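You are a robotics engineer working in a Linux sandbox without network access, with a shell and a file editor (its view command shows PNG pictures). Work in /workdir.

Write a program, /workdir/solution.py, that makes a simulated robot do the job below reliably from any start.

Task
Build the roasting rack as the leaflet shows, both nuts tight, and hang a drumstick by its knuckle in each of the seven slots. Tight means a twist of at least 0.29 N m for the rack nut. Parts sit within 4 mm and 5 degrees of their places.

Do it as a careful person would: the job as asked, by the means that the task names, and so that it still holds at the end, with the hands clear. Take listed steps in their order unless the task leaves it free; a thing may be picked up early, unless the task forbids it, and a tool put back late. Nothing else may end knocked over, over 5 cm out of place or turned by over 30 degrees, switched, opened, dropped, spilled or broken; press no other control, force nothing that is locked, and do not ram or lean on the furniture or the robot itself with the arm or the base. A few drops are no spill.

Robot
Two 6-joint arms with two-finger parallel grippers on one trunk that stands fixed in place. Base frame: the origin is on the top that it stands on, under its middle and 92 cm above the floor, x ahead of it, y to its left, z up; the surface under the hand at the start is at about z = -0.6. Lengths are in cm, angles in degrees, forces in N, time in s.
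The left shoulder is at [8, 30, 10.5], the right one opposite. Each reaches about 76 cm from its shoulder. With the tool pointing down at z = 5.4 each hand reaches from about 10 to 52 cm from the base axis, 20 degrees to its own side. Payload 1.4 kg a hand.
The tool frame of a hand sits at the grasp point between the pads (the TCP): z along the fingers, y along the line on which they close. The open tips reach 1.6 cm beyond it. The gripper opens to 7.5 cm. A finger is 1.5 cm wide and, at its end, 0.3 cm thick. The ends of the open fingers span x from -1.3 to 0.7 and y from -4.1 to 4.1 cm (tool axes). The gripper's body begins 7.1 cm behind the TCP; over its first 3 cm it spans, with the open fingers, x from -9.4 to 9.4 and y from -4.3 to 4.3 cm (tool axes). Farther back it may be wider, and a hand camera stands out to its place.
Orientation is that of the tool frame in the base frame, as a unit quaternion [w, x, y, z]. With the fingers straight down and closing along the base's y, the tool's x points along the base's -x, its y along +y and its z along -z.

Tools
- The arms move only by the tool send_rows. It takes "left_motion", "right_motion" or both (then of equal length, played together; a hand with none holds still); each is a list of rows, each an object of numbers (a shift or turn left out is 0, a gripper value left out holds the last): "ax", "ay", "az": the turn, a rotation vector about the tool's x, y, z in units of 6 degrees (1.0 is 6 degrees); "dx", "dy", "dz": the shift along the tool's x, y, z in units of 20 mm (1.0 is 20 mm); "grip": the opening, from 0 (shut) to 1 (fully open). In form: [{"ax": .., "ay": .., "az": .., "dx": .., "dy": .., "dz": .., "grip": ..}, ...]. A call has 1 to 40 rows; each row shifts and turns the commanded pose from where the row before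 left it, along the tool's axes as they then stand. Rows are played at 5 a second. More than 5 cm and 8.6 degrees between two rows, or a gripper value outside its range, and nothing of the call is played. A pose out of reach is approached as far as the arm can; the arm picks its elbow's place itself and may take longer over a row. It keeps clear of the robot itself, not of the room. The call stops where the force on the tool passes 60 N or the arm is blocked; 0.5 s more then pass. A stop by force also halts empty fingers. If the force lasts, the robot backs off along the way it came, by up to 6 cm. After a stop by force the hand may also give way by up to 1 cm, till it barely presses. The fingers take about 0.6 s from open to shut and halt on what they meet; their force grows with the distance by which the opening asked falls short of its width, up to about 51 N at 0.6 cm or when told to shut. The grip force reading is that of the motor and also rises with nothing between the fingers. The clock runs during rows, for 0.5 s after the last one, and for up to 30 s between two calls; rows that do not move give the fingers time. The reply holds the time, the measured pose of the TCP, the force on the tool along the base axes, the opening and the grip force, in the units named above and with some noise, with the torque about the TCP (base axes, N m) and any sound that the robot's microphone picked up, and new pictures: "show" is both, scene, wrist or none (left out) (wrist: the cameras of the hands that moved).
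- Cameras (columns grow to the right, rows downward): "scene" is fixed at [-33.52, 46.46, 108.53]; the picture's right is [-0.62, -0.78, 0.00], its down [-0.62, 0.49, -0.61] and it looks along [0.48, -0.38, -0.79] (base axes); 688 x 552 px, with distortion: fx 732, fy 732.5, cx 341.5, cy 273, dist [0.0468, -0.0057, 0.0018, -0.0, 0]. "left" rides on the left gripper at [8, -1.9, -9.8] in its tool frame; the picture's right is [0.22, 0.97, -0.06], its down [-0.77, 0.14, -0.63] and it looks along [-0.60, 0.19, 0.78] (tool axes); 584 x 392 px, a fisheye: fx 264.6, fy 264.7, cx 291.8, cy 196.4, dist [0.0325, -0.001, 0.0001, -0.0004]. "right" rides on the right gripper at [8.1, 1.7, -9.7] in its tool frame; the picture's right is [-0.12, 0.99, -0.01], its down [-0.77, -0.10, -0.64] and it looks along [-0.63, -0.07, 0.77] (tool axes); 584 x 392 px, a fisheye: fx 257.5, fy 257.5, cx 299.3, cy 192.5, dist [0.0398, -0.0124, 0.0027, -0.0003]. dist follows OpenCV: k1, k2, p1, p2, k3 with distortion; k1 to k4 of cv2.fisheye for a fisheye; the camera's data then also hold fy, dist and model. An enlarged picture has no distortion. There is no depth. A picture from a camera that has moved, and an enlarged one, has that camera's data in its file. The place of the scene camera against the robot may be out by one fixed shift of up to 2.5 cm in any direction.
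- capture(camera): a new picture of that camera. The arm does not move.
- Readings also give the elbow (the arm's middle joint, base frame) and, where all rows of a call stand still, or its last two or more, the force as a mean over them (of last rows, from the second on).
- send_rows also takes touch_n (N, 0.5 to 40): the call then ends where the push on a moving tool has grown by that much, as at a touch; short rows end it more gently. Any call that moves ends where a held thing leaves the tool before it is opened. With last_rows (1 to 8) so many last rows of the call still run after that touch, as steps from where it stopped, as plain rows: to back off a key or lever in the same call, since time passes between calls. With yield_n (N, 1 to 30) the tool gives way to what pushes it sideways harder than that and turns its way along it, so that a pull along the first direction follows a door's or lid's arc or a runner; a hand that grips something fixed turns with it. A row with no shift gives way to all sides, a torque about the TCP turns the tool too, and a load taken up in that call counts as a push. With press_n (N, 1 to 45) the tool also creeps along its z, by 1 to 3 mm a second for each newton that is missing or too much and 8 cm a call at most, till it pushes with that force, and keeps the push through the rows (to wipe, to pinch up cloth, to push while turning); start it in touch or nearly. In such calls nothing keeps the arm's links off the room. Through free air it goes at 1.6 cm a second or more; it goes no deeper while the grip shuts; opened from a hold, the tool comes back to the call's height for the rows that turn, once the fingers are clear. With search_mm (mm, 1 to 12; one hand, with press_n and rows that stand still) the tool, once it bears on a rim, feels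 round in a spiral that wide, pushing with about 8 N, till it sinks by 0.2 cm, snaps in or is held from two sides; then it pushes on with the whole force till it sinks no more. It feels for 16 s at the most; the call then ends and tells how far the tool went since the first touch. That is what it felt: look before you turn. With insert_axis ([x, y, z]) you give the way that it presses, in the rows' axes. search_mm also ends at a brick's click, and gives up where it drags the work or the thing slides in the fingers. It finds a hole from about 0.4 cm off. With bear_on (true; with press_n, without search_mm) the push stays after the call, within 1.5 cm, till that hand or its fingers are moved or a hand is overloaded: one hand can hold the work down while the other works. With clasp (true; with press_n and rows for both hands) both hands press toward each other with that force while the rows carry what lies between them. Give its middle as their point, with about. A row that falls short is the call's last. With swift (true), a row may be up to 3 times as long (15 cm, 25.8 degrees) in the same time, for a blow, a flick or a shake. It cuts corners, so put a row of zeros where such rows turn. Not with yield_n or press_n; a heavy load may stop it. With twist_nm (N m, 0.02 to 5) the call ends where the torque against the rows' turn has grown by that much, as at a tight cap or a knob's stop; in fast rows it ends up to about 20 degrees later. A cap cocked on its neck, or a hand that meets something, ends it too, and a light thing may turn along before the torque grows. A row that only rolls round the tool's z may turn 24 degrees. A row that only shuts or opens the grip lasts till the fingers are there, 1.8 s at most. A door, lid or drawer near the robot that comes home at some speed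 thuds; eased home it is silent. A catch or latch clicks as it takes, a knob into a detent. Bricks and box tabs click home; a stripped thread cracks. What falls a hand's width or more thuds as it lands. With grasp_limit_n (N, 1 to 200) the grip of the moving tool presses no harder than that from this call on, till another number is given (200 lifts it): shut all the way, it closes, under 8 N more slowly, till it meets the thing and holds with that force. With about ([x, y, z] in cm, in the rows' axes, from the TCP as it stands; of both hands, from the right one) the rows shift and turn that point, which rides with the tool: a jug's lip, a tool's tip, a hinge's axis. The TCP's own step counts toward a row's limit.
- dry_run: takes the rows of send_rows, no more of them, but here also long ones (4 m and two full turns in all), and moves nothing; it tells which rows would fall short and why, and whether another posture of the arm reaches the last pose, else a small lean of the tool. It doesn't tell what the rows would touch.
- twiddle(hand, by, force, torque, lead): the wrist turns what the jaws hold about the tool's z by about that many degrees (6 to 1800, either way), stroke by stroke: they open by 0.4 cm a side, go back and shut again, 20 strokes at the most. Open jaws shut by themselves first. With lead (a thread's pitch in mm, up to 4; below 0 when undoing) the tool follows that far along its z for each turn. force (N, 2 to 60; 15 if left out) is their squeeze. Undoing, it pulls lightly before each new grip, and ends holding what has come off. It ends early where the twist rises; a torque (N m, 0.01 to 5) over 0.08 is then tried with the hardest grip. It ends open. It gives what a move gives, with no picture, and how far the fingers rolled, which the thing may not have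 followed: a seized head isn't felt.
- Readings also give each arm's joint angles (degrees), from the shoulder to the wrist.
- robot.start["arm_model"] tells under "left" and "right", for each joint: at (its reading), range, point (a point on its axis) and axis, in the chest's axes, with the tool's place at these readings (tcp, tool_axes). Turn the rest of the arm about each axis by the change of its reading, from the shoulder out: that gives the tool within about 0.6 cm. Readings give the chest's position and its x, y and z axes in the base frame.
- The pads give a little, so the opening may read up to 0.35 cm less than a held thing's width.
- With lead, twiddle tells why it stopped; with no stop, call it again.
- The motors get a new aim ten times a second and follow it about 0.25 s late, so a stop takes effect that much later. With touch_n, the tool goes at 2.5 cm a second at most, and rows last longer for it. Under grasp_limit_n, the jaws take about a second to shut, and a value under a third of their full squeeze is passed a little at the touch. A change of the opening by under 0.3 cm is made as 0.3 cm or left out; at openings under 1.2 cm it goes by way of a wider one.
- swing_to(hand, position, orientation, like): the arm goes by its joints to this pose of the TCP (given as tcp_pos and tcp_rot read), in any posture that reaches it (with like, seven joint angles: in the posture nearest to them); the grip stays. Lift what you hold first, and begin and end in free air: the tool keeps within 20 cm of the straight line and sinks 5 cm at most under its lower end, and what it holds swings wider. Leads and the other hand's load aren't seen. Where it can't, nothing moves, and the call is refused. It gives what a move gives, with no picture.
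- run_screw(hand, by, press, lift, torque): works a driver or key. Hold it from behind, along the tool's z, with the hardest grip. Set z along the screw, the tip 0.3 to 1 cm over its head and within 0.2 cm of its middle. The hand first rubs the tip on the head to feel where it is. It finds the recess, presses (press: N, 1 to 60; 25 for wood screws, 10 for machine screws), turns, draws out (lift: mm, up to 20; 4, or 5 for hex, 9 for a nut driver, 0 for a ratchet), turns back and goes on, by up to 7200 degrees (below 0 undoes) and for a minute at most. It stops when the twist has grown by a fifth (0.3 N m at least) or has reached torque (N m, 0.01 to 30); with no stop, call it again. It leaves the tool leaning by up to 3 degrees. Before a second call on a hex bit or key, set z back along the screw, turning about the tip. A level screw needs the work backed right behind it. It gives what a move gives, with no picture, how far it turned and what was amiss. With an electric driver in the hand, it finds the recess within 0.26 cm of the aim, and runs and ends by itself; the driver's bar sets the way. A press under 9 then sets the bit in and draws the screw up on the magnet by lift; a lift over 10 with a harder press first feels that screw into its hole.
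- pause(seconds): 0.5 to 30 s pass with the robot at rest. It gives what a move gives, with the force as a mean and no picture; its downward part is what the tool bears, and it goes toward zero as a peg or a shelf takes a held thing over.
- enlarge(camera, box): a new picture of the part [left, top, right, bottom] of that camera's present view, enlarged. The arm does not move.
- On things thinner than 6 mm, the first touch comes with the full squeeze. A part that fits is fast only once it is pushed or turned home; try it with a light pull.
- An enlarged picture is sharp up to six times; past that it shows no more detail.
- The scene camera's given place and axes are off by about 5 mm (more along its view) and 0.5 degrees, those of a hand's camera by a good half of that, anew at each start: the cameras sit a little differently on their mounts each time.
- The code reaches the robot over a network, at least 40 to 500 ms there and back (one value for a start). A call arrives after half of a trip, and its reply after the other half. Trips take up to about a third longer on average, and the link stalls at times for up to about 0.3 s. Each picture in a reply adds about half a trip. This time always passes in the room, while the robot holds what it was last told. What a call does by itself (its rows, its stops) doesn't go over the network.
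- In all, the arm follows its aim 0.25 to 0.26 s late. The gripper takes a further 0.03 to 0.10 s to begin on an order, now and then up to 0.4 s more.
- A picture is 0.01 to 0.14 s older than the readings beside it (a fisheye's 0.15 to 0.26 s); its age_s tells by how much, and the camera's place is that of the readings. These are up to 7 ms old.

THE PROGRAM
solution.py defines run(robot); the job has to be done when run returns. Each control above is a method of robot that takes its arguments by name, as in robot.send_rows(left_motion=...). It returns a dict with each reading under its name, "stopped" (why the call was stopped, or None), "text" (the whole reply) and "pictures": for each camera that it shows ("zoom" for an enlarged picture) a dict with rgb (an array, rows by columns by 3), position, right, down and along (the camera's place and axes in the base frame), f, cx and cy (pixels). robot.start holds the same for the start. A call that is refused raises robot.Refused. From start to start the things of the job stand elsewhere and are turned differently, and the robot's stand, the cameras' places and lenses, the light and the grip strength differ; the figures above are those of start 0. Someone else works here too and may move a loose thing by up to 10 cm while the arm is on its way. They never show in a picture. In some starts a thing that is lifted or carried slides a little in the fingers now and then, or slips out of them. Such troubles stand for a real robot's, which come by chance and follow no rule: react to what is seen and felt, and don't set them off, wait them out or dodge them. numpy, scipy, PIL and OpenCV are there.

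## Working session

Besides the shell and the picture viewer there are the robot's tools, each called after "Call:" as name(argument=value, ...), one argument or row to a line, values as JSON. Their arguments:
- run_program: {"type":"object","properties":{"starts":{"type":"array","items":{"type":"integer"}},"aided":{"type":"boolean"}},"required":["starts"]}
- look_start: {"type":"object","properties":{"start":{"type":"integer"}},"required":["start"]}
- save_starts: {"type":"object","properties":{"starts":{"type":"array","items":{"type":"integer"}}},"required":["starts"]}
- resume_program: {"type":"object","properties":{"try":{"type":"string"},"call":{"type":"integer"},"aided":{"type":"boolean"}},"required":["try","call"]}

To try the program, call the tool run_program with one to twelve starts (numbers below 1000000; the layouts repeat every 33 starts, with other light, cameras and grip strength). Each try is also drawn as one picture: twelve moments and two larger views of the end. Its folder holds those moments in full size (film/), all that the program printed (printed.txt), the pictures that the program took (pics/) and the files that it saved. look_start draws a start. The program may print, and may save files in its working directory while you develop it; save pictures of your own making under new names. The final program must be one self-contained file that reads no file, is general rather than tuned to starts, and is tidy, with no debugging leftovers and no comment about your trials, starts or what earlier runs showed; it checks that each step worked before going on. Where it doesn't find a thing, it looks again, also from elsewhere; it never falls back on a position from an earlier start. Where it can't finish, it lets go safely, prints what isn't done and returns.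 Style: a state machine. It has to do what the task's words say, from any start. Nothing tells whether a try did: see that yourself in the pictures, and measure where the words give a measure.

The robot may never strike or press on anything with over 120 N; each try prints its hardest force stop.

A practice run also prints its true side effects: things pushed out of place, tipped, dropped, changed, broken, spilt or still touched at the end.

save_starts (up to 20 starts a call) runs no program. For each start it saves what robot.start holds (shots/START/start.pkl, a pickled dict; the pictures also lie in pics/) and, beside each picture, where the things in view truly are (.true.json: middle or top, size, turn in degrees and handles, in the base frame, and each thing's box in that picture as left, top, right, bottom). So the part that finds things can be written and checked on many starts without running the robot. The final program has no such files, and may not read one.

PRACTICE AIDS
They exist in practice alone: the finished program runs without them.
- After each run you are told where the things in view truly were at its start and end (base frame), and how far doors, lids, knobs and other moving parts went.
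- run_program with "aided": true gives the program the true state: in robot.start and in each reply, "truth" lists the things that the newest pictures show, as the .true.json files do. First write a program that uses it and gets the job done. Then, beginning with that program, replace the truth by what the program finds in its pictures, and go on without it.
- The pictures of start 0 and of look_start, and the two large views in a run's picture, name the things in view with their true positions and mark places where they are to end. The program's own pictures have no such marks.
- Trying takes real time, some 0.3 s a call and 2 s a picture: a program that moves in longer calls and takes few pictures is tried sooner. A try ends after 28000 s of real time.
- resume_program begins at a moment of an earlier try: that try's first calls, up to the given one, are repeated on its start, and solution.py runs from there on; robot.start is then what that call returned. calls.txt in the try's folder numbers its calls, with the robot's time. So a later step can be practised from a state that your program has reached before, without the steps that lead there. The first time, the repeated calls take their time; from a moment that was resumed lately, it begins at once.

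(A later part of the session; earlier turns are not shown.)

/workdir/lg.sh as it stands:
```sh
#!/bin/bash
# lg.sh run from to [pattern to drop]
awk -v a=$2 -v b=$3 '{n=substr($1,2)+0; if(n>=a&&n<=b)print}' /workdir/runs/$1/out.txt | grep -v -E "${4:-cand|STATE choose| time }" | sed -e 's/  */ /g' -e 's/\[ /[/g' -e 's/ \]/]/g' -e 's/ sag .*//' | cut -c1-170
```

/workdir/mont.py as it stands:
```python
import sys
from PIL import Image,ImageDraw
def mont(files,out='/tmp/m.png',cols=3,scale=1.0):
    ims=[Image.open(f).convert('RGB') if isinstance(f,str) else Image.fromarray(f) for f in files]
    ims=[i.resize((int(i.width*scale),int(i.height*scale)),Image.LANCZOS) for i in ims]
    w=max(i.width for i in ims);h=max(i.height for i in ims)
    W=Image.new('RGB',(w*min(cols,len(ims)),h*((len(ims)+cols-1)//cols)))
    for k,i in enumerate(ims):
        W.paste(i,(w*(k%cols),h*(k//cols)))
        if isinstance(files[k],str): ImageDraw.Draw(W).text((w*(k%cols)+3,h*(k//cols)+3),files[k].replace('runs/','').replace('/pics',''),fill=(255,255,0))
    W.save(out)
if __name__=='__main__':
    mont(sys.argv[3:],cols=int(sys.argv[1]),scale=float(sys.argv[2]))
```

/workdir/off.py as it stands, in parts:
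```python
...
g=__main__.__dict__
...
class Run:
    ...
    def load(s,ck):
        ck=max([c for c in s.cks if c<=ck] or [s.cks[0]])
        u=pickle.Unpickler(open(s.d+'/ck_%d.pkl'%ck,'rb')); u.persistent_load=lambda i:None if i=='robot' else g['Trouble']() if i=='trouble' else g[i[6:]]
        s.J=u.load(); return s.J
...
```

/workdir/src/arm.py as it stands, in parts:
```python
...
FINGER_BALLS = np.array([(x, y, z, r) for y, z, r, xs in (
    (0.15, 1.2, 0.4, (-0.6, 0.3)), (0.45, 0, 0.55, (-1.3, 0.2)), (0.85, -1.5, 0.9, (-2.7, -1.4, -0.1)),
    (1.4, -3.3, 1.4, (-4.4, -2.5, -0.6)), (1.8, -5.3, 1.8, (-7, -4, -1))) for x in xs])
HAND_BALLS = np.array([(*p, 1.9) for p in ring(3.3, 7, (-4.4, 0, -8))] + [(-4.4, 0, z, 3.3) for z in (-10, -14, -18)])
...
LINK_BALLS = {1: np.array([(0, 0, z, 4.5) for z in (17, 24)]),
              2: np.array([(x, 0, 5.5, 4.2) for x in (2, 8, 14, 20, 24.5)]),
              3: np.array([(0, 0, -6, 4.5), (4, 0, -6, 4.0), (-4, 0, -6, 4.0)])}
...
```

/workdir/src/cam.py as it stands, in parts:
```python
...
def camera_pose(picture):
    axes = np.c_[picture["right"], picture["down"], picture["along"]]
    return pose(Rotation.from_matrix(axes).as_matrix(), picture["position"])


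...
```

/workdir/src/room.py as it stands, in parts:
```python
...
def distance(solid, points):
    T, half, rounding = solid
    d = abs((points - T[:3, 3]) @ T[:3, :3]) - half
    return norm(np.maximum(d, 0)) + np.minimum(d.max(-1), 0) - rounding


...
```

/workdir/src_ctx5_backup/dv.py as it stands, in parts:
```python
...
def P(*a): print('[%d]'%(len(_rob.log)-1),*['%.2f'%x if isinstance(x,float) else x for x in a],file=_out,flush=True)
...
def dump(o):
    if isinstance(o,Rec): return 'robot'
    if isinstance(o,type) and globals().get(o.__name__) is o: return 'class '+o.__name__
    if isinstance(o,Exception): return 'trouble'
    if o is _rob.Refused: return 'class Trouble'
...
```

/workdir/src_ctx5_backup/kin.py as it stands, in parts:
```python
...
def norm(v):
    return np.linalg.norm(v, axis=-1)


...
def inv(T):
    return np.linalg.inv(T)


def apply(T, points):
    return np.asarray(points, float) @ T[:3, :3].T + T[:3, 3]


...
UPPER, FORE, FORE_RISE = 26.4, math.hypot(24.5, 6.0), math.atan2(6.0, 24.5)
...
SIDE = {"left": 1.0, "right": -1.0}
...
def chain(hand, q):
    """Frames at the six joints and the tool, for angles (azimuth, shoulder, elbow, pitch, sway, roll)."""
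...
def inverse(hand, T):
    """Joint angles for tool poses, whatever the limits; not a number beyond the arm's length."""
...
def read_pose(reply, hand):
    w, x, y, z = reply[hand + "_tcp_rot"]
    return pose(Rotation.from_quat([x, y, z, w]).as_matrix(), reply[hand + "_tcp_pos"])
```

```bash
cd /workdir && cat > a_.py <<'E'
from off import *
import re,collections
from scipy import spatial
def balls(hand,q,span,eye):
    finger = FINGER_BALLS + (0, span / 2, 0, 0)
    hand_ = [np.stack([finger, finger * (1, -1, 1, 1)], 1).reshape(-1, 4), HAND_BALLS, np.c_[np.linspace(eye + (0.8, 0, -0.7), (2, 0, -12.5), 3), [1.6, 1.4, 1.4]]]
    frames, groups = chain(hand, q), {6: np.vstack(hand_), **LINK_BALLS}
    c=np.concatenate([apply(frames[k],g[:,:3]) for k,g in groups.items()]); r=np.concatenate([g[:,3] for g in groups.values()])
    return c,r,frames
rows=[]
for d in sorted(glob.glob('runs/02[2-6]*')):
    try: L=pickle.load(open(d+'/log.pkl','rb'))
    except: continue
    s=L[0][2]
    if 'left' not in s['pictures']: continue
    eye={h:(inv(read_pose(s,h))@camera_pose(s['pictures'][h]))[:3,3] for h in SIDE}
    for i,(n,k,r) in enumerate(L):
        if n!='send_rows': continue
        t=r['text']; h='left' if 'left_motion' in k else 'right'
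        Q={a:inverse(a,read_pose(r,a)) for a in SIDE}
        B={a:balls(a,Q[a],r[a+'_opening'],eye[a]) for a in SIDE}
        D=spatial.distance.cdist(B['left'][0],B['right'][0])-B['left'][1][:,None]-B['right'][1]
        c,rr,fr=B[h]; u=(c-fr[1][:3,3])@fr[1][:3,:3]; u[:,2]-=np.clip(u[:,2],0,UPPER); up=(norm(u)-rr-6)[:39]
        rows.append((d[5:],i,h,'other arm' in t,"robot's body" in t,D.min(),np.unravel_index(D.argmin(),D.shape),up.min(),up.argmin(),Q,{a:r[a+'_opening'] for a in SIDE},eye,up[36]))
pickle.dump(rows,open('/tmp/rows.pkl','wb'))
print('events arm'); 
for r in rows:
    if r[3]: print(r[0],r[1],r[2],'%.2f'%r[5],[int(x) for x in r[6]])
print('closest non-events')
seen=set()
for r in sorted([r for r in rows if not r[3]],key=lambda r:r[5])[:400]:
    key=(r[0],r[6])
    if key in seen: continue
    seen.add(key); print(r[0],r[1],r[2],'%.2f'%r[5],[int(x) for x in r[6]])
print('body')
for r in rows:
    if r[4]: print(r[0],r[1],r[2],'%.2f'%r[7],r[8],r[9][r[2]].round())
seen=set()
print('non')
for r in sorted([r for r in rows if not r[4]],key=lambda r:r[7])[:200]:
    key=(r[0],r[8])
    if key in seen: continue
    seen.add(key); print(r[0],r[1],r[2],'%.2f'%r[7],r[8],r[9][r[2]].round())
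E
python a_.py | cut -c1-200
```

```text
events arm
026_start33 216 left 4.58 [47, 47]
026_start33 227 left 4.60 [21, 36]
026_start33 229 right 4.34 [47, 47]
026_start33 244 right 2.72 [29, 20]
026_start33 246 left 2.73 [20, 20]
026_start33 256 left 3.80 [47, 47]
026_start33 280 right 4.15 [20, 21]
026_start33 298 right 3.68 [21, 20]
026_start33 300 left 3.81 [21, 20]
026_start33 310 left 4.37 [21, 36]
026_start33 326 right 2.65 [20, 20]
026_start33 328 left 2.68 [20, 20]
026_start33 338 left 4.62 [47, 47]
026_start33 340 right 4.47 [47, 47]
026_start33 349 left 4.40 [21, 36]
026_start33 351 right 4.35 [21, 36]
026_start45 210 left 3.55 [47, 47]
026_start45 212 left 3.60 [47, 47]
026_start45 393 right 3.40 [21, 21]
026_start58 512 left 4.55 [47, 47]
026_start58 693 right 4.71 [47, 47]
026_start58 709 left 4.43 [47, 47]
closest non-events
023_start2 809 right 0.95 [20, 36]
024_start56 822 right 1.01 [36, 47]
024_start35 710 left 1.70 [21, 39]
023_start2 806 left 1.98 [21, 39]
026_start45 520 left 2.06 [36, 27]
026_start48 136 left 2.19 [20, 18]
026_start33 248 right 2.68 [29, 20]
026_start33 266 left 2.79 [21, 36]
026_start41 449 right 2.91 [21, 21]
023_start2 835 left 3.02 [29, 36]
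026_start42 433 left 3.20 [21, 36]
026_start48 139 left 3.20 [20, 12]
024_start35 732 right 3.27 [21, 36]
026_start33 271 left 3.29 [29, 36]
024_start49 225 left 3.34 [21, 36]
026_start45 214 right 3.41 [47, 47]
026_start57 294 right 3.45 [21, 36]
026_start49 102 left 3.58 [20, 18]
026_start57 317 right 3.60 [20, 36]
026_start58 511 left 3.63 [20, 20]
026_start45 336 right 3.65 [29, 21]
026_start48 135 left 3.78 [20, 6]
026_start65 141 left 3.85 [36, 39]
026_start33 285 right 3.94 [20, 21]
024_start65 898 left 4.01 [36, 39]
026_start33 302 right 4.05 [30, 20]
024_start49 243 left 4.07 [20, 6]
026_start41 584 left 4.08 [20, 20]
026_start45 395 left 4.11 [21, 21]
026_start49 105 left 4.15 [20, 12]
024_start49 229 left 4.15 [20, 12]
026_start48 849 left 4.20 [36, 39]
023_start7 99 left 4.22 [20, 12]
026_start58 622 left 4.25 [47, 47]
024_start49 256 left 4.27 [20, 2]
026_start42 820 right 4.33 [19, 47]
026_start45 348 right 4.33 [29, 20]
026_start33 231 right 4.35 [47, 47]
026_start33 242 left 4.37 [30, 36]
026_start41 539 left 4.38 [20, 28]
026_start45 350 right 4.44 [20, 20]
026_start48 152 left 4.46 [20, 2]
024_start35 723 left 4.50 [29, 36]
026_start45 293 right 4.59 [21, 20]
026_start41 738 left 4.62 [36, 27]
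026_start41 563 left 4.62 [47, 47]
026_start48 1064 left 4.66 [36, 40]
body
022_start0 1016 right 18.54 35 [ 84.  25. 100.  54.   2. -81.]
022_start0 1195 right 16.36 36 [ 90.  25. 101.  66. -25.  65.]
022_start0 1202 right 16.34 36 [ 90.  24. 101.  66. -24.  65.]
022_start0 1209 right 16.31 36 [ 90.  25. 101.  66. -24.  65.]
022_start0 1216 right 16.37 36 [ 90.  24. 101.  66. -25.  65.]
022_start0 1223 right 16.37 36 [ 90.  25. 101.  66. -25.  65.]
022_start0 1230 right 16.36 36 [ 90.  24. 101.  66. -25.  65.]
022_start0 1237 right 16.37 36 [ 90.  24. 101.  66. -25.  65.]
022_start0 1244 right 16.35 36 [ 90.  25. 101.  66. -24.  65.]
022_start0 1251 right 16.34 36 [ 90.  24. 101.  66. -24.  65.]
022_start0 1258 right 16.35 36 [ 90.  25. 101.  65. -25.  65.]
022_start0 1265 right 16.42 36 [ 90.  24. 101.  65. -25.  65.]
022_start0 1272 right 16.35 36 [ 90.  25. 101.  66. -24.  65.]
022_start0 1279 right 16.39 36 [ 90.  24. 101.  66. -25.  65.]
022_start0 1286 right 16.39 36 [ 90.  25. 101.  66. -25.  65.]
022_start0 1293 right 16.39 36 [ 90.  24. 101.  66. -24.  65.]
022_start0 1300 right 16.35 36 [ 90.  24. 102.  65. -24.  65.]
022_start0 1307 right 16.32 36 [ 90.  25. 101.  66. -25.  65.]
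022_start0 1314 right 16.33 36 [ 90.  25. 101.  66. -24.  65.]
024_start58 749 right -0.67 36 [  6. -34. 148.  56.  32.  52.]
non
024_start58 750 right -0.68 36 [  6. -34. 148.  56.  32.  52.]
023_start2 342 right -0.36 36 [ 10. -39. 123.  76.   2.  11.]
026_start45 946 right -0.33 24 [ 29. -10. 144.  65.  -9.  58.]
026_start65 601 right -0.12 36 [-54. -41. 121.  80.   7.  -5.]
024_start35 297 right -0.10 36 [ 12. -33. 120.  77.  -3.  -3.]
026_start45 943 right -0.04 18 [ 28. -15. 135.  78.  -9.  57.]
026_start58 962 right -0.03 6 [ 11.  -6. 127.  84.   7.  53.]
024_start65 722 right 0.13 36 [-19. -46. 124.  81.  -8. -17.]
026_start42 330 right 0.13 36 [  5. -34. 120.  75.   5.   7.]
022_start0 881 right 0.14 36 [ 25.  -7. 139.  64.   8.  40.]
024_start42 284 right 0.15 36 [  6. -35. 121.  73.   5.   7.]
025_start58 175 right 0.17 36 [ 40.  -4. 135.  59.  -3.  24.]
024_start58 756 right 0.19 37 [  5. -33. 151.  53.  30.  53.]
026_start58 967 right 0.27 18 [ 11.  -1. 135.  72.   7.  53.]
026_start48 498 right 0.39 36 [ -6. -39. 122.  74.   5.  13.]
026_start58 971 right 0.55 12 [ 11.  -5. 128.  82.   7.  53.]
```

```bash
cd /workdir && cat > a_.py <<'E'
from off import *
from scipy import spatial
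rows=pickle.load(open('/tmp/rows.pkl','rb'))
def segs(h,q):
    f=chain(h,q); P=[x[:3,3] for x in f]
    S={'fore':(P[2],P[3]),'drop':(P[3],P[4]),'axis':(P[5],apply(f[6],(-4.4,0,-7))),'tcp':(P[5],P[6]),'fing':(apply(f[6],(0,0,-7)),P[6]),'bar':(apply(f[6],(-9,0,-8)),apply(f[6],(9,0,-8)))}
    return {k:np.linspace(*v,25) for k,v in S.items()}
def line_(r):
    A,B=segs('left',r[9]['left']),segs('right',r[9]['right'])
    return ' '.join('%s-%s %.1f'%(a,b,min(spatial.distance.cdist(A[a],B[b]).min(),spatial.distance.cdist(A[b],B[a]).min())) for a,b in (('drop','drop'),('axis','axis'),('tcp','tcp'),('fing','fing'),('axis','fing'),('bar','bar'),('fore','fore')))
for r in rows:
    if r[3]: print(r[0],r[1],r[2][0],'%.2f'%r[5],[int(x) for x in r[6]],line_(r))
print()
seen=set()
for r in sorted([r for r in rows if not r[3]],key=lambda r:r[5])[:120]:
    key=(r[0],r[6])
    if key in seen or r[0]=='026_start33': continue
    seen.add(key); print(r[0],r[1],r[2][0],'%.2f'%r[5],[int(x) for x in r[6]],line_(r))
E
python a_.py | cut -c1-200
```

```text
026_start33 216 l 4.58 [47, 47] drop-drop 18.4 axis-axis 17.5 tcp-tcp 18.5 fing-fing 18.2 axis-fing 15.8 bar-bar 12.8 fore-fore 19.8
026_start33 227 l 4.60 [21, 36] drop-drop 18.6 axis-axis 17.4 tcp-tcp 18.7 fing-fing 18.6 axis-fing 15.8 bar-bar 11.2 fore-fore 19.9
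026_start33 229 r 4.34 [47, 47] drop-drop 18.4 axis-axis 17.4 tcp-tcp 18.5 fing-fing 18.6 axis-fing 15.5 bar-bar 10.8 fore-fore 19.6
026_start33 244 r 2.72 [29, 20] drop-drop 17.4 axis-axis 14.1 tcp-tcp 17.4 fing-fing 19.1 axis-fing 17.1 bar-bar 8.1 fore-fore 19.5
026_start33 246 l 2.73 [20, 20] drop-drop 17.5 axis-axis 14.1 tcp-tcp 17.5 fing-fing 19.1 axis-fing 17.2 bar-bar 8.0 fore-fore 19.5
026_start33 256 l 3.80 [47, 47] drop-drop 17.5 axis-axis 16.7 tcp-tcp 17.6 fing-fing 18.4 axis-fing 16.4 bar-bar 14.0 fore-fore 18.9
026_start33 280 r 4.15 [20, 21] drop-drop 18.8 axis-axis 14.2 tcp-tcp 18.7 fing-fing 19.2 axis-fing 17.6 bar-bar 6.2 fore-fore 21.1
026_start33 298 r 3.68 [21, 20] drop-drop 17.8 axis-axis 15.2 tcp-tcp 17.8 fing-fing 18.9 axis-fing 17.9 bar-bar 9.7 fore-fore 19.9
026_start33 300 l 3.81 [21, 20] drop-drop 17.9 axis-axis 15.4 tcp-tcp 17.9 fing-fing 19.1 axis-fing 17.9 bar-bar 9.9 fore-fore 20.0
026_start33 310 l 4.37 [21, 36] drop-drop 18.5 axis-axis 17.4 tcp-tcp 18.7 fing-fing 18.5 axis-fing 15.8 bar-bar 11.2 fore-fore 19.8
026_start33 326 r 2.65 [20, 20] drop-drop 17.5 axis-axis 14.3 tcp-tcp 17.5 fing-fing 19.0 axis-fing 16.9 bar-bar 8.8 fore-fore 19.5
026_start33 328 l 2.68 [20, 20] drop-drop 17.4 axis-axis 14.3 tcp-tcp 17.4 fing-fing 19.0 axis-fing 17.2 bar-bar 8.9 fore-fore 19.5
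026_start33 338 l 4.62 [47, 47] drop-drop 18.5 axis-axis 17.3 tcp-tcp 18.6 fing-fing 18.6 axis-fing 15.8 bar-bar 11.3 fore-fore 19.7
026_start33 340 r 4.47 [47, 47] drop-drop 18.5 axis-axis 17.4 tcp-tcp 18.6 fing-fing 18.7 axis-fing 15.7 bar-bar 11.0 fore-fore 19.6
026_start33 349 l 4.40 [21, 36] drop-drop 18.5 axis-axis 17.3 tcp-tcp 18.6 fing-fing 18.4 axis-fing 15.7 bar-bar 11.1 fore-fore 19.8
026_start33 351 r 4.35 [21, 36] drop-drop 18.5 axis-axis 17.4 tcp-tcp 18.6 fing-fing 18.5 axis-fing 15.5 bar-bar 10.8 fore-fore 19.7
026_start45 210 l 3.55 [47, 47] drop-drop 18.0 axis-axis 16.2 tcp-tcp 18.0 fing-fing 18.6 axis-fing 15.9 bar-bar 11.6 fore-fore 19.3
026_start45 212 l 3.60 [47, 47] drop-drop 18.1 axis-axis 16.2 tcp-tcp 18.1 fing-fing 18.7 axis-fing 16.0 bar-bar 11.8 fore-fore 19.3
026_start45 393 r 3.40 [21, 21] drop-drop 18.5 axis-axis 14.7 tcp-tcp 18.5 fing-fing 19.0 axis-fing 17.3 bar-bar 8.8 fore-fore 19.8
026_start58 512 l 4.55 [47, 47] drop-drop 18.6 axis-axis 16.4 tcp-tcp 18.6 fing-fing 19.4 axis-fing 17.5 bar-bar 12.2 fore-fore 21.2
026_start58 693 r 4.71 [47, 47] drop-drop 18.4 axis-axis 17.2 tcp-tcp 18.5 fing-fing 20.0 axis-fing 18.2 bar-bar 15.8 fore-fore 19.6
026_start58 709 l 4.43 [47, 47] drop-drop 18.6 axis-axis 17.4 tcp-tcp 18.6 fing-fing 19.9 axis-fing 17.4 bar-bar 13.7 fore-fore 20.8

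023_start2 809 r 0.95 [20, 36] drop-drop 20.4 axis-axis 18.8 tcp-tcp 17.7 fing-fing 17.2 axis-fing 15.5 bar-bar 9.5 fore-fore 21.1
024_start56 822 r 1.01 [36, 47] drop-drop 19.0 axis-axis 16.2 tcp-tcp 12.1 fing-fing 15.1 axis-fing 11.4 bar-bar 8.7 fore-fore 18.3
024_start35 710 l 1.70 [21, 39] drop-drop 22.1 axis-axis 20.8 tcp-tcp 19.1 fing-fing 19.7 axis-fing 16.9 bar-bar 6.8 fore-fore 19.7
023_start2 806 l 1.98 [21, 39] drop-drop 22.5 axis-axis 21.0 tcp-tcp 19.0 fing-fing 19.4 axis-fing 17.2 bar-bar 8.1 fore-fore 21.2
026_start45 520 l 2.06 [36, 27] drop-drop 19.4 axis-axis 19.3 tcp-tcp 18.1 fing-fing 17.8 axis-fing 16.0 bar-bar 10.1 fore-fore 20.8
026_start48 136 l 2.19 [20, 18] drop-drop 21.5 axis-axis 14.9 tcp-tcp 11.6 fing-fing 11.9 axis-fing 10.7 bar-bar 6.5 fore-fore 23.2
026_start41 449 r 2.91 [21, 21] drop-drop 19.1 axis-axis 15.2 tcp-tcp 18.6 fing-fing 18.7 axis-fing 17.4 bar-bar 11.2 fore-fore 20.7
023_start2 835 l 3.02 [29, 36] drop-drop 20.7 axis-axis 19.1 tcp-tcp 17.7 fing-fing 18.0 axis-fing 15.4 bar-bar 6.6 fore-fore 19.4
026_start42 433 l 3.20 [21, 36] drop-drop 21.1 axis-axis 20.5 tcp-tcp 21.1 fing-fing 20.8 axis-fing 17.9 bar-bar 12.0 fore-fore 23.1
026_start48 139 l 3.20 [20, 12] drop-drop 22.6 axis-axis 16.2 tcp-tcp 12.8 fing-fing 13.4 axis-fing 11.3 bar-bar 7.1 fore-fore 23.6
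024_start35 732 r 3.27 [21, 36] drop-drop 21.1 axis-axis 17.3 tcp-tcp 15.3 fing-fing 15.2 axis-fing 14.1 bar-bar 9.0 fore-fore 22.7
024_start49 225 l 3.34 [21, 36] drop-drop 23.1 axis-axis 17.5 tcp-tcp 14.7 fing-fing 15.1 axis-fing 13.2 bar-bar 6.7 fore-fore 23.1
026_start45 214 r 3.41 [47, 47] drop-drop 17.9 axis-axis 16.1 tcp-tcp 17.9 fing-fing 18.6 axis-fing 15.8 bar-bar 11.7 fore-fore 19.1
026_start57 294 r 3.45 [21, 36] drop-drop 27.7 axis-axis 23.2 tcp-tcp 20.8 fing-fing 20.1 axis-fing 20.0 bar-bar 11.0 fore-fore 30.4
026_start49 102 l 3.58 [20, 18] drop-drop 22.5 axis-axis 16.3 tcp-tcp 13.4 fing-fing 13.7 axis-fing 12.3 bar-bar 7.9 fore-fore 23.9
026_start57 317 r 3.60 [20, 36] drop-drop 27.8 axis-axis 23.3 tcp-tcp 20.9 fing-fing 20.1 axis-fing 20.1 bar-bar 10.5 fore-fore 30.4
026_start58 511 l 3.63 [20, 20] drop-drop 19.8 axis-axis 15.7 tcp-tcp 19.3 fing-fing 19.4 axis-fing 18.0 bar-bar 11.3 fore-fore 21.0
026_start45 336 r 3.65 [29, 21] drop-drop 19.3 axis-axis 15.2 tcp-tcp 18.8 fing-fing 18.8 axis-fing 17.3 bar-bar 9.6 fore-fore 20.4
```

```bash
cd /workdir && ls runs/026_start48 | grep -v -E "^fit|^ck_" ; ls runs/026_start48/film | head -30; ls runs/026* -d; cat runs/026_start48/printed.txt | head -40
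```

```text
cal.pkl
calls.txt
film
film.png
log.pkl
out.txt
pics
printed.txt
solution.py
00_0s.png
01_47s.png
02_86s.png
03_191s.png
04_298s.png
05_468s.png
06_648s.png
07_884s.png
08_1094s.png
09_1347s.png
10_1574s.png
11_1864s.png
runs/026_start33
runs/026_start41
runs/026_start42
runs/026_start45
runs/026_start48
runs/026_start49
runs/026_start56
runs/026_start57
runs/026_start58
runs/026_start65
lay_rail: the rail has moved
fit_nut: the arm fell short
hang_drumstick: stopped in row 15 (right hand): the held thing left the tool; the commanded pose is now the measured one
hang_drumstick: stopped in row 15 (right hand): the held thing left the tool; the commanded pose is now the measured one
hang_drumstick: stopped in row 15 (right hand): the held thing left the tool; the commanded pose is now the measured one
hang_drumstick: stopped in row 6 (right hand): the held thing left the tool; the commanded pose is now the measured one
Not done: 5 of 7 drumstick(s)
```

View /workdir/runs/026_start48/film.png

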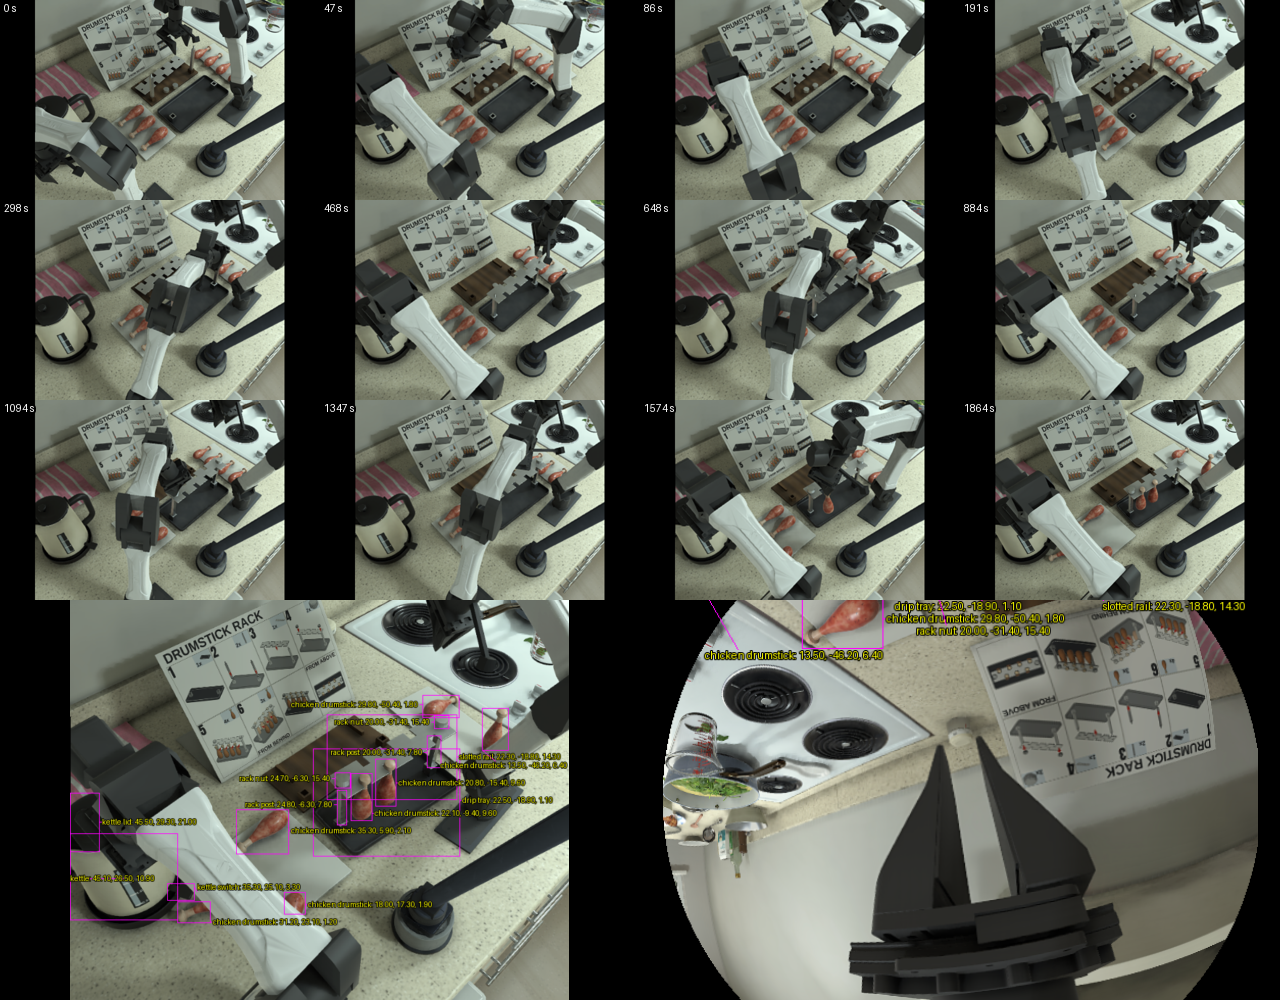

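```bash
cd /workdir && grep -n "STATE hang" runs/026_start48/out.txt | head -3; ./lg.sh 026_start48 780 1200 "cand|STATE choose| time |seen" | cut -c1-150 | head -90
```

```text
327:[854] STATE hang_drumstick
352:[886] STATE hang_drumstick
378:[907] STATE hang_drumstick
[790] wrench 6.50 [0.14 0.16 0.17 0.22 0.18 0.2 0.27 0.29 0.25 0.26 0.3] 0.06 2.58 [0.8 2.4 4.3] right [-0.8, -0.8, 6.6]
[795] STATE check
[809] fit100 rail [23.29 -18.16 14.91] d [0.16 -0.22 -0.02] [0.03 -0.64 -1.52] sup 0.95 0.67 739 LLLLLLLL
[809] fit101 nut [22.03 -30.81 14.89] d [-0.02 -0.03 -0.02] [-0. 0. -0.] sup 0.87 0.52 164 LLLLL
[809] fit102 nut [24.72 -5.5 15.] d [0.5 0.04 -0.06] [-0. 0. -0.] sup 0.79 0.43 164 LLLLL
[809] STATE fit_nut
[809] stroke -260 -390 0.42 [0. 0.5 -0.87 7.62 -1.18 1.74]
[813] fit103 nut [24.82 -5.43 15.02] d [0.09 0.07 0.02] [0. -0. -0.] sup 0.89 0.56 84 LL
[820] braced [-0.2 -0.04 -0.32] [1.2 -1.6 7.7]
[824] fit104 nut [24.56 -5.5 14.96] d [-0.26 -0.07 -0.01] [-0. -0. -0.] sup 0.91 0.54 88 LL
[837] wrench 6.86 [0.19 0.3 0.35 0.33 0.35 0.4 0.38 0.35 0.41] 0.06 2.58 [0.7 0.3 7.9] right [-1.1, -1.0, 7.9]
[842] STATE check
[854] fit105 rail [23.81 -18.44 14.9] d [0.53 -0.28 -0.01] [-0.04 0.06 -3.78] sup 0.94 0.70 723 LLLLLLLL
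[854] fit106 nut [21.73 -30.96 14.94] d [0.01 0.02 0.05] [0. -0. 0.] sup 0.81 0.50 200 LLLLL
[854] fit107 nut [26.06 -5.9 14.98] d [0.15 -0. 0.02] [0. 0. -0.] sup 0.75 0.42 162 LLLLL
[854] STATE hang_drumstick
[854] fetch knuckle [22.39 12.33 2.21] right 1.00 z [0.01 0.17 -0.98]
[859] fit108 drumstick [22.39 12.26 2.21] d [-0. -0.08 -0.] [0.02 -0.01 -0.04] sup 0.84 0.46 73 L
[864] miss [0.08 -0.05 0.05] [-0.9 -1.9 -0.3]
[871] open 0.10 2.50
[873] TROUBLE hang_drumstick stopped in row 15 (right hand): the held thing left the tool; the commanded pose is now the measured one
[873] STATE recover
[875] STATE search
[886] adopt drumstick [17.88 22.02 1.42] [-0.24 0.95 -0.19] 0.51 0.86
[886] STATE hang_drumstick
[886] fetch knuckle [31.04 -47.99 2.03] right 1.00 z [-0.01 -0.17 -0.98]
[890] fit109 drumstick [31.04 -48. 2.01] d [0.03 -0.02 -0.02] [-0.03 -0. -0.45] sup 0.72 0.43 71 L
[891] miss [0.05 0.02 -0.01] [-0.8 -0.9 0.9]
[894] open 0.10 2.90
[895] SOUND 0.0, 1.0, 0.0], [0.0, 0.0, 1.0]] | heard: thud | stopped in row 15 (right hand): the held thing left the
[896] TROUBLE hang_drumstick stopped in row 15 (right hand): the held thing left the tool; the commanded pose is now the measured one
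[896] STATE recover
[898] STATE search
[907] adopt drumstick [31.32 -54.36 1.34] [-0.08 -0.97 -0.21] 0.46 0.77
[907] STATE hang_drumstick
[907] fetch knuckle [23.74 -47.42 2.06] right 1.00 z [-0.01 -0.17 -0.98]
[911] fit110 drumstick [23.58 -47.9 2.08] d [-0.13 -0.48 0.] [-0.15 0.01 -0.38] sup 0.78 0.44 73 -
[913] miss [0.07 -0.02 0.02] [-0.6 1.3 0.3]
[918] open 0.10 1.90
[921] fit111 drumstick [23.91 -43.55 13.47] d [-0.17 -0.01 -0.18] [0.18 -0.33 -0.] sup 0.70 0.38 136 LL
[921] upright 9.73 slant 1.23 tilt 0.00 way 20.20 20 0.46 5.50 [-0.25 0.01 1.7]
[924] fit112 drumstick [23.81 -47.05 14.1] d [-0.15 -0.01 -0.11] [0.1 -0.3 -0.] sup 0.67 0.40 126 LL
[924] upright 19.24 slant -0.97 tilt 0.00 way 20.20 20 0.46 5.00 [-0.15 -0.02 1.65]
[928] fit113 drumstick [20.16 -8.36 16.35] d [-0.14 -0. -0.09] [0.04 -0.43 0.] sup 0.73 0.40 118 LL
[928] upright 25.82 slant 5.83 tilt 0.02 way 20.20 25 0.43 5.50 [0.08 -0.02 1.43]
[928] fit114 rail [23.56 -18.39 14.94] d [-0.24 0.05 0.] [-0.25 -0.45 -0.13] sup 0.79 0.42 71 LL
[931] fit115 knuckle [20.98 -8.84 15.89] d [-0.04 -0. 0.04] [0.02 1.12 0.01] sup 0.86 0.47 70 LL
[931] fit116 rail [23.5 -18.39 14.95] d [-0.02 0. 0.] [-0.01 -0.46 -0.32] sup 0.77 0.46 75 LL
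[939] fit117 knuckle [23.37 -9.03 14.99] d [-0.04 0.01 0.03] [-0.01 0.95 -0.] sup 0.91 0.48 66 LL
[939] held 2.35 0.00 [0.03 -0.02 1.49] at [-0.04 -1.7 0.1]
[944] fit118 knuckle [23.42 -9.1 14.89] d [0.22 -0.05 0.01] [-0.28 0.34 0.] sup 0.85 0.37 40 L
[944] hung (-8.7, -1) [0.01 -1.64 0.]
[944] STATE hang_drumstick
[944] fetch knuckle [38.25 -48.66 2.04] right 0.95 z [-0.01 -0.17 -0.98]
[948] fit119 drumstick [38.25 -48.64 2.03] d [0.04 0.02 -0.] [0.02 0.01 -0.37] sup 0.82 0.47 73 L
[953] miss [0.01 0.02 0.12] [-1.5 1.2 -0.4]
[954] open -0.00 3.20
[957] fit120 drumstick [38.46 -44.72 14.54] d [-0.01 0. -0.01] [-0.01 -0.11 -0.] sup 0.76 0.43 123 LL
[957] upright 17.12 slant 7.35 tilt 0.01 way 34.75 20 0.42 4.50 [-0.28 -0.04 0.73]
[961] fit121 drumstick [18.47 -14.76 16.66] d [0.04 0.01 0.03] [-0.12 0.16 -0.] sup 0.86 0.49 102 LL
[961] upright 26.62 slant 8.95 tilt 0.02 way 34.75 25 0.39 4.70 [-0.02 -0.08 0.44]
[961] fit122 rail [23.47 -18.41 14.96] d [-0.03 -0.02 0.] [-0.12 -0.19 0.07] sup 0.90 0.45 68 LL
[964] fit123 knuckle [19.87 -14.71 16.16] d [-0.04 0.03 -0.02] [0.05 0.6 -0.02] sup 1.00 0.55 56 LL
[964] fit124 rail [23.41 -18.39 14.96] d [-0.05 0.02 -0.] [0.05 -0.08 -0.13] sup 0.70 0.46 76 LL
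[970] fit125 knuckle [22.12 -15.18 15.61] d [-0. 0.01 0.01] [0.02 0.34 -0.] sup 1.00 0.64 54 LL
[970] held 2.41 0.70 [-0.07 -0.03 0.44] at [0.11 -1.74 0.67]
[975] fit126 knuckle [22.15 -15.06 14.9] d [0.12 -0.01 0.01] [-0.31 0.42 -0.] sup 0.80 0.36 40 L
[975] hung (-2.9, -1) [-0. -1.74 0.]
[975] STATE hang_drumstick
[975] fetch knuckle [29.52 11.72 2.19] right 0.85 z [0.03 0.34 -0.94]
[979] fit127 drumstick [29.52 11.71 2.18] d [0. -0.01 -0.] [-0.02 -0.01 0.07] sup 0.74 0.39 70 L
[984] miss [-0.06 -0.04 -0.1] [1.1 2.7 0.3]
[987] open 0.10 2.60
[988] SOUND 0.0, 1.0, 0.0], [0.0, 0.0, 1.0]] | heard: thud | stopped in row 15 (right hand): the held thing left the
[989] TROUBLE hang_drumstick stopped in row 15 (right hand): the held thing left the tool; the commanded pose is now the measured one
[989] STATE recover
[991] STATE search
[1002] adopt drumstick [33.79 27.79 1.28] [0.38 0.92 -0.1] 0.46 0.78
[1002] STATE hang_drumstick
[1002] fetch knuckle [16.52 -46.87 1.92] right 0.93 z [-0.01 -0.17 -0.98]
[1006] fit128 drumstick [16.25 -47.27 1.97] d [-0.23 -0.4 0.04] [-0.17 -0. -0.51] sup 0.69 0.39 71 -
[1012] miss [0.08 -0.03 0.06] [1.1 0.6 -0.9]
[1015] open 0.10 2.90
[1018] fit129 drumstick [16.8 -42.88 14.52] d [-0. 0. 0.] [-0.01 -0.16 0.] sup 0.69 0.36 130 LL
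[1018] upright 10.54 slant 1.06 tilt 0.00 way 19.69 25 0.41 0.90 [-0.2 0. 0.67]
[1020] TROUBLE hang_drumstick stopped in row 6 (right hand): the held thing left the tool; the commanded pose is now the measured one
[1020] STATE recover
[1022] STATE search
[1025] STATE search
[1031] STATE search
```

```bash
cd /workdir && cat > a_.py <<'E'
import glob,re,pickle
for d in sorted(glob.glob('runs/026*')):
    L=pickle.load(open(d+'/log.pkl','rb'))
    T=open(d+'/out.txt').read().split('\n')
    print(d)
    for n,l in enumerate(T):
        if 'fetch knuckle' in l:
            s=''; c=None
            for m in T[n+1:]:
                if 'STATE' in m: break
                if ' open ' in m:
                    c=int(m[1:m.index(']')]); h='left' if 'left_motion' in L[c][1] else 'right'
                    k=c; f=[]
                    while L[k][0]=='send_rows' and 'grip' in L[k][1][h+'_motion'][0]:
                        if L[k][1][h+'_motion'][0]['grip']==0: f.append(L[k][2][h+'_finger_force'])
                        k-=1
                    s+='%d %s op %s F %s -> %s'%(c,h[0],m.split()[2],f[::-1],L[c+1][2].get(h+'_finger_force'))
                if 'upright' in m:
                    w=m.replace('[',' ').replace(']',' ').split(); s+=' | sl %.0f t %s F%s z%s'%(float(w[4]),w[6],w[-4][:-1],w[-1])
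                if 'TROUBLE' in m: s+=' !! '+m.split('hang_drumstick')[-1][:40]
                if 'hung' in m: s+=' HUNG '+m.replace('[',' ').replace(']',' ').split()[-2]
            print('  ',s[:230])
E
python a_.py
```

```text
runs/026_start33
runs/026_start41
   768 l op 0.08 F [3.0] -> 2.4 | sl 14 t 0.03 F2.4 z0.59 | sl -5 t 0.03 F5.6 z0.2 HUNG -1.81
   801 r op 0.08 F [5.9, 2.0] -> 1.7 | sl 4 t 0.13 F1.7 z0.63 | sl -1 t 0.13 F6.7 z0.46 HUNG -1.73
   836 r op 0.08 F [6.1, 2.5] -> 1.0 | sl 4 t 0.11 F1.0 z0.61 | sl -0 t 0.13 F5.7 z0.69 HUNG -1.75
   870 l op 0.08 F [3.6, 19.1, 2.6] -> 1.7 | sl 7 t 0.06 F1.7 z0.57 | sl -11 t 0.04 F2.2 z0.51 | sl 2 t 0.04 F4.1 z0.39 HUNG -1.64
   906 r op 0.10 F [1.3] -> 4.6 | sl 32 t -0.00 F4.6 z0.35 | sl 38 t -0.05 F4.2 z0.48 | sl 24 t 0.00 F4.0 z0.34 | sl 42 t -0.05 F4.6 z0.39 | sl 26 t 0.00 F4.3 z0.22 | sl 42 t -0.05 F4.8 z0.41 | sl 27 t 0.00 F4.9 z0.41 | sl 4 t -0.00 
   961 l op 0.08 F [5.4, 5.5, 2.0] -> 1.5 | sl -4 t 0.12 F1.5 z0.73 | sl 3 t 0.13 F5.6 z0.77 HUNG 1.86
    !!  the drumstick is not where it was
    !!  the drumstick is not where it was
runs/026_start42
   795 r op 0.08 F [5.9, 2.5] -> 1.5 | sl 1 t 0.01 F1.5 z0.68 | sl 1 t 0.00 F5.9 z0.82 HUNG -1.83
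   830 r op 0.08 F [18.1, 2.2] -> 14.7 !!  stopped in row 15 (right hand): the hel
   857 r op 0.08 F [5.5, 2.2] -> 2.7 | sl -4 t 0.01 F2.7 z0.99 | sl -5 t 0.00 F3.2 z0.87 | sl 6 t 0.01 F5.1 z0.72 HUNG -1.73
   895 r op 0.08 F [5.4, 2.2] -> 0.0 !!  stopped in row 15 (right hand): the hel
   915 r op 0.08 F [4.8, 2.5] -> 0.1 !!  stopped in row 15 (right hand): the hel
   940 r op 0.08 F [4.2, 1.5] -> 2.0 | sl 2 t -0.00 F2.0 z0.96 | sl 7 t -0.00 F2.1 z0.75 | sl 1 t -0.00 F2.6 z0.84 HUNG -1.72
   979 l op 0.08 F [5.6, 2.7] -> 13.8 !!  stopped in row 15 (left hand): the held
runs/026_start45
   671 l op 0.09 F [4.2, 2.0] -> 7.8 | sl 2 t -0.12 F7.8 z0.85 | sl -1 t -0.12 F6.3 z0.74 | sl -9 t -0.12 F6.2 z0.76 | sl -20 t -0.12 F5.9 z0.87 | sl -2 t -0.12 F6.3 z0.75 HUNG -1.59
   708 r op 0.09 F [3.3] -> 3.2 | sl 19 t -0.06 F3.2 z0.29 | sl -0 t -0.06 F7.9 z0.27 HUNG -2.04
   741 l op 0.09 F [1.4] -> 7.0 | sl -1 t -0.11 F7.0 z1.12 | sl 1 t -0.11 F6.4 z0.99 HUNG -1.59
   773 r op 0.09 F [3.5, 1.7] -> 4.9 | sl -38 t 0.18 F4.9 z1.02 | sl -34 t -0.03 F4.2 z0.93 | sl 3 t -0.02 F4.7 z0.73 HUNG -2.12
   815 r op 0.09 F [4.2, 19.9, 2.9] -> 1.7 | sl 19 t 0.03 F1.7 z0.68 | sl 1 t 0.04 F7.2 z0.56 HUNG 1.81
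   843 l op 0.12 F [1.0] -> 3.4 | sl 32 t -0.04 F3.4 z0.52 | sl 25 t -0.07 F3.7 z0.43 | sl 25 t -0.02 F3.7 z0.75 | sl 17 t -0.06 F2.8 z0.68 | sl 27 t -0.02 F3.3 z0.73 | sl 19 t -0.07 F3.4 z0.69 | sl 28 t -0.01 F3.4 z0.75 | sl 19 t -0
    !!  the drumstick has moved
   918 l op 0.09 F [2.1] -> 1.9 | sl 13 t 0.04 F1.9 z0.73 | sl -0 t 0.04 F7.6 z0.79 HUNG 2.1
   949 r op 0.06 F [3.3] -> 2.2 | sl -15 t 0.29 F2.2 z0.73 | sl 0 t 0.28 F3.7 z0.76 HUNG 2.39
   1037 l op 0.09 F [5.9, 5.7, 6.5, 2.6] -> 1.4 | sl -12 t 0.14 F1.4 z0.49 | sl 29 t 0.32 F6.9 z0.46 !!  the drumstick does not go into its slot
    !!  the drumstick has moved
    !!  the drumstick is not where it was
   1131 l op 0.09 F [5.4, 2.2] -> 2.0 | sl -11 t -0.09 F2.0 z0.66 | sl -11 t -0.13 F1.8 z0.63 | sl 0 t -0.12 F7.2 z0.59 HUNG -1.53
runs/026_start48
   871 r op 0.10 F [4.2, 5.6, 5.2, 2.5] -> 0.0 !!  stopped in row 15 (right hand): the hel
   894 r op 0.10 F [5.5, 2.9] -> 0.1 !!  stopped in row 15 (right hand): the hel
   918 r op 0.10 F [4.9, 5.2, 1.9] -> 5.5 | sl 1 t 0.00 F5.5 z1.7 | sl -1 t 0.00 F5.0 z1.65 | sl 6 t 0.02 F5.5 z1.43 HUNG -1.64
   954 r op -0.00 F [3.2] -> 4.5 | sl 7 t 0.01 F4.5 z0.73 | sl 9 t 0.02 F4.7 z0.44 HUNG -1.74
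   987 r op 0.10 F [4.4, 2.6] -> 7.4 !!  stopped in row 15 (right hand): the hel
   1015 r op 0.10 F [18.0, 2.9] -> 0.9 | sl 1 t 0.00 F0.9 z0.67 !!  stopped in row 6 (right hand): the held
runs/026_start49
runs/026_start56
   650 r op 0.07 F [5.2, 4.4, 5.8, 2.7] -> 2.0 | sl 5 t -0.11 F2.0 z0.69 | sl 0 t -0.10 F6.7 z0.49 HUNG -1.8
   682 r op 0.07 F [17.3, 3.4] -> 2.2 | sl 11 t 0.12 F2.2 z0.61 | sl -3 t 0.13 F5.6 z0.63 HUNG -1.78
   716 l op 0.09 F [4.7, 2.5] -> 1.8 | sl 5 t -0.11 F1.8 z0.8 | sl -8 t -0.09 F2.7 z0.72 | sl 4 t -0.07 F6.9 z0.62 HUNG -1.97
   754 r op 0.11 F [3.5, 1.6] -> 6.0 | sl -0 t 0.09 F6.0 z1.12 | sl -9 t 0.09 F5.6 z1.14 | sl -82 t 0.45 F5.4 z0.72 | sl -17 t -0.12 F3.4 z0.98 | sl 15 t 0.06 F3.6 z0.95 | sl 1 t 0.07 F3.7 z0.87 HUNG -2.23
   801 r op 0.11 F [16.9, 3.8, 2.3] -> 13.3 | sl -2 t 0.08 F13.3 z1.08 | sl -13 t 0.07 F4.7 z1.11 | sl -17 t 0.05 F4.7 z1.1 | sl 4 t 0.06 F4.5 z0.79 HUNG 2.17
   841 l op 0.09 F [5.5, 2.7] -> 1.4 | sl -3 t -0.11 F1.4 z0.69 | sl -9 t -0.12 F1.9 z0.76 | sl -1 t -0.12 F3.1 z0.5 | sl -12 t -0.12 F3.6 z0.84 | sl -5 t -0.13 F3.1 z0.51 | sl -16 t -0.12 F3.4 z0.81 | sl -4 t -0.13 F3.3 z0.54 | sl -
   914 l op 0.09 F [5.4, 2.4] -> 1.8 | sl -1 t 0.01 F1.8 z0.83 | sl -9 t 0.01 F1.6 z0.82 | sl -7 t 0.02 F1.8 z0.87 | sl 4 t 0.04 F5.1 z0.81 HUNG 2.04
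   967 r op 0.05 F [4.4, 2.7] -> 2.2 HUNG 1.94
   1000 r op 0.01 F [5.8, 5.7, 1.9] -> 1.9 HUNG 1.98
runs/026_start57
   702 r op 0.06 F [6.4, 3.2] -> 2.5 | sl 17 t -0.08 F2.5 z0.4 | sl -4 t -0.09 F6.6 z0.42 HUNG -1.68
   738 r op 0.06 F [6.6, 6.4, 2.9] -> 2.3 | sl 16 t -0.08 F2.3 z0.45 | sl -2 t -0.08 F6.5 z0.42 HUNG -1.91
   772 r op 0.10 F [2.4] -> 8.0 | sl -0 t -0.09 F8.0 z0.86 | sl -0 t -0.08 F7.2 z0.62 HUNG -1.85
   808 r op 0.07 F [20.2, 3.1] -> 2.2 | sl -14 t -0.14 F2.2 z0.66 | sl 1 t -0.20 F8.2 z1.08 HUNG -2.27
   837 l op 0.07 F [2.6] -> 1.7 | sl 12 t -0.11 F1.7 z0.8 | sl 15 t -0.12 F1.6 z0.87 | sl 16 t -0.08 F6.2 z0.87 | sl 14 t -0.11 F7.1 z0.68 | sl 19 t -0.09 F6.3 z0.89 | sl 16 t -0.12 F7.0 z0.72 | sl 1 t -0.07 F6.8 z0.85 HUNG 2.01
   883 r op 0.06 F [2.1] -> 6.7 | sl -1 t 0.31 F6.7 z1.48 | sl 7 t 0.30 F6.7 z1.21 HUNG 2.09
   933 r op 0.08 F [6.7, 3.1] -> 2.2 | sl -10 t -0.04 F2.2 z0.79 | sl 4 t -0.06 F6.8 z0.82 HUNG 1.77
   983 r op -0.00 F [4.7, 6.7, 6.0, 2.5] -> 2.3 HUNG -1.83
   1015 r op 0.11 F [0.8] -> 6.4 HUNG -1.81
runs/026_start58
   761 l op 0.10 F [5.3, 1.8] -> 6.2 | sl 1 t -0.10 F6.2 z0.86 | sl -13 t -0.10 F5.3 z0.83 | sl -25 t -0.10 F5.7 z0.84 | sl -32 t -0.08 F5.8 z0.88 | sl 3 t -0.07 F5.5 z0.69 HUNG -1.68
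   802 r op 0.10 F [3.5, 1.3] -> 4.3 | sl 4 t -0.07 F4.3 z1.27 | sl -2 t -0.07 F4.8 z0.83 HUNG -1.65
   839 l op 0.10 F [3.7, 1.6] -> 5.0 | sl 20 t 0.03 F5.0 z0.72 | sl 0 t 0.03 F4.9 z0.56 HUNG -1.5
   874 r op 0.10 F [3.6, 1.3] -> 2.0 | sl 5 t -0.08 F2.0 z0.67 | sl 5 t -0.04 F5.2 z0.61 HUNG -1.6
   911 l op 0.10 F [18.0, 5.5, 1.9] -> 1.3 | sl 1 t 0.04 F1.3 z0.69 | sl 2 t 0.04 F7.0 z0.73 HUNG 1.81
   939 r op 0.10 F [0.8] -> 3.8 | sl 22 t -0.18 F3.8 z0.62 | sl 1 t -0.19 F3.7 z0.45 HUNG 2.05
   998 r op 0.10 F [3.8, 5.3, 5.3, 5.3, 4.9, 4.9, 5.5, 1.8] -> 1.6 | sl 7 t -0.14 F1.6 z0.5 | sl -0 t -0.13 F4.8 z0.48 HUNG 1.95
   1040 r op 0.03 F [4.6, 1.1] -> 1.1 HUNG -1.81
   1070 r op 0.03 F [4.3, 1.2] -> 1.2 HUNG -1.97
   1100 l op 0.06 F [3.2] -> 2.5 HUNG -1.68
runs/026_start65
   597 r op 0.08 F [6.9, 6.0, 2.8] -> 2.3 | sl 12 t 0.14 F2.3 z0.67 | sl -0 t 0.13 F9.3 z0.76 HUNG -1.71
   633 r op 0.12 F [4.7, 6.1, 6.7, 0.9] -> 3.2 | sl 17 t -0.11 F3.2 z0.56 | sl -0 t -0.12 F3.3 z0.47 HUNG -2.06
   668 l op 0.08 F [6.4, 3.2] -> 2.5 | sl 6 t 0.12 F2.5 z0.61 | sl -7 t 0.12 F2.4 z0.7 | sl -7 t 0.11 F2.3 z0.72 | sl 2 t 0.10 F7.9 z0.74 HUNG -2.09
   709 r op 1.79 F [0.1] -> 0.0 !!  the fingers have missed the knuckle
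   718 r op 1.79 F [0.9] -> 0.0 !!  the fingers have missed the knuckle
   741 r op 0.08 F [5.4, 2.6] -> 1.9 | sl 4 t 0.12 F1.9 z0.72 !!  there is no free way
   764 r op 0.58 F [0.6] -> 0.0 !!  the fingers have missed the knuckle
   776 r op 0.08 F [2.2] -> 1.2 | sl 3 t -0.11 F1.2 z0.78 | sl -9 t -0.08 F2.1 z0.72 !!  there is no free way
   804 r op 0.08 F [5.6, 2.5] -> 6.6 !!  stopped in row 15 (right hand): the hel
```

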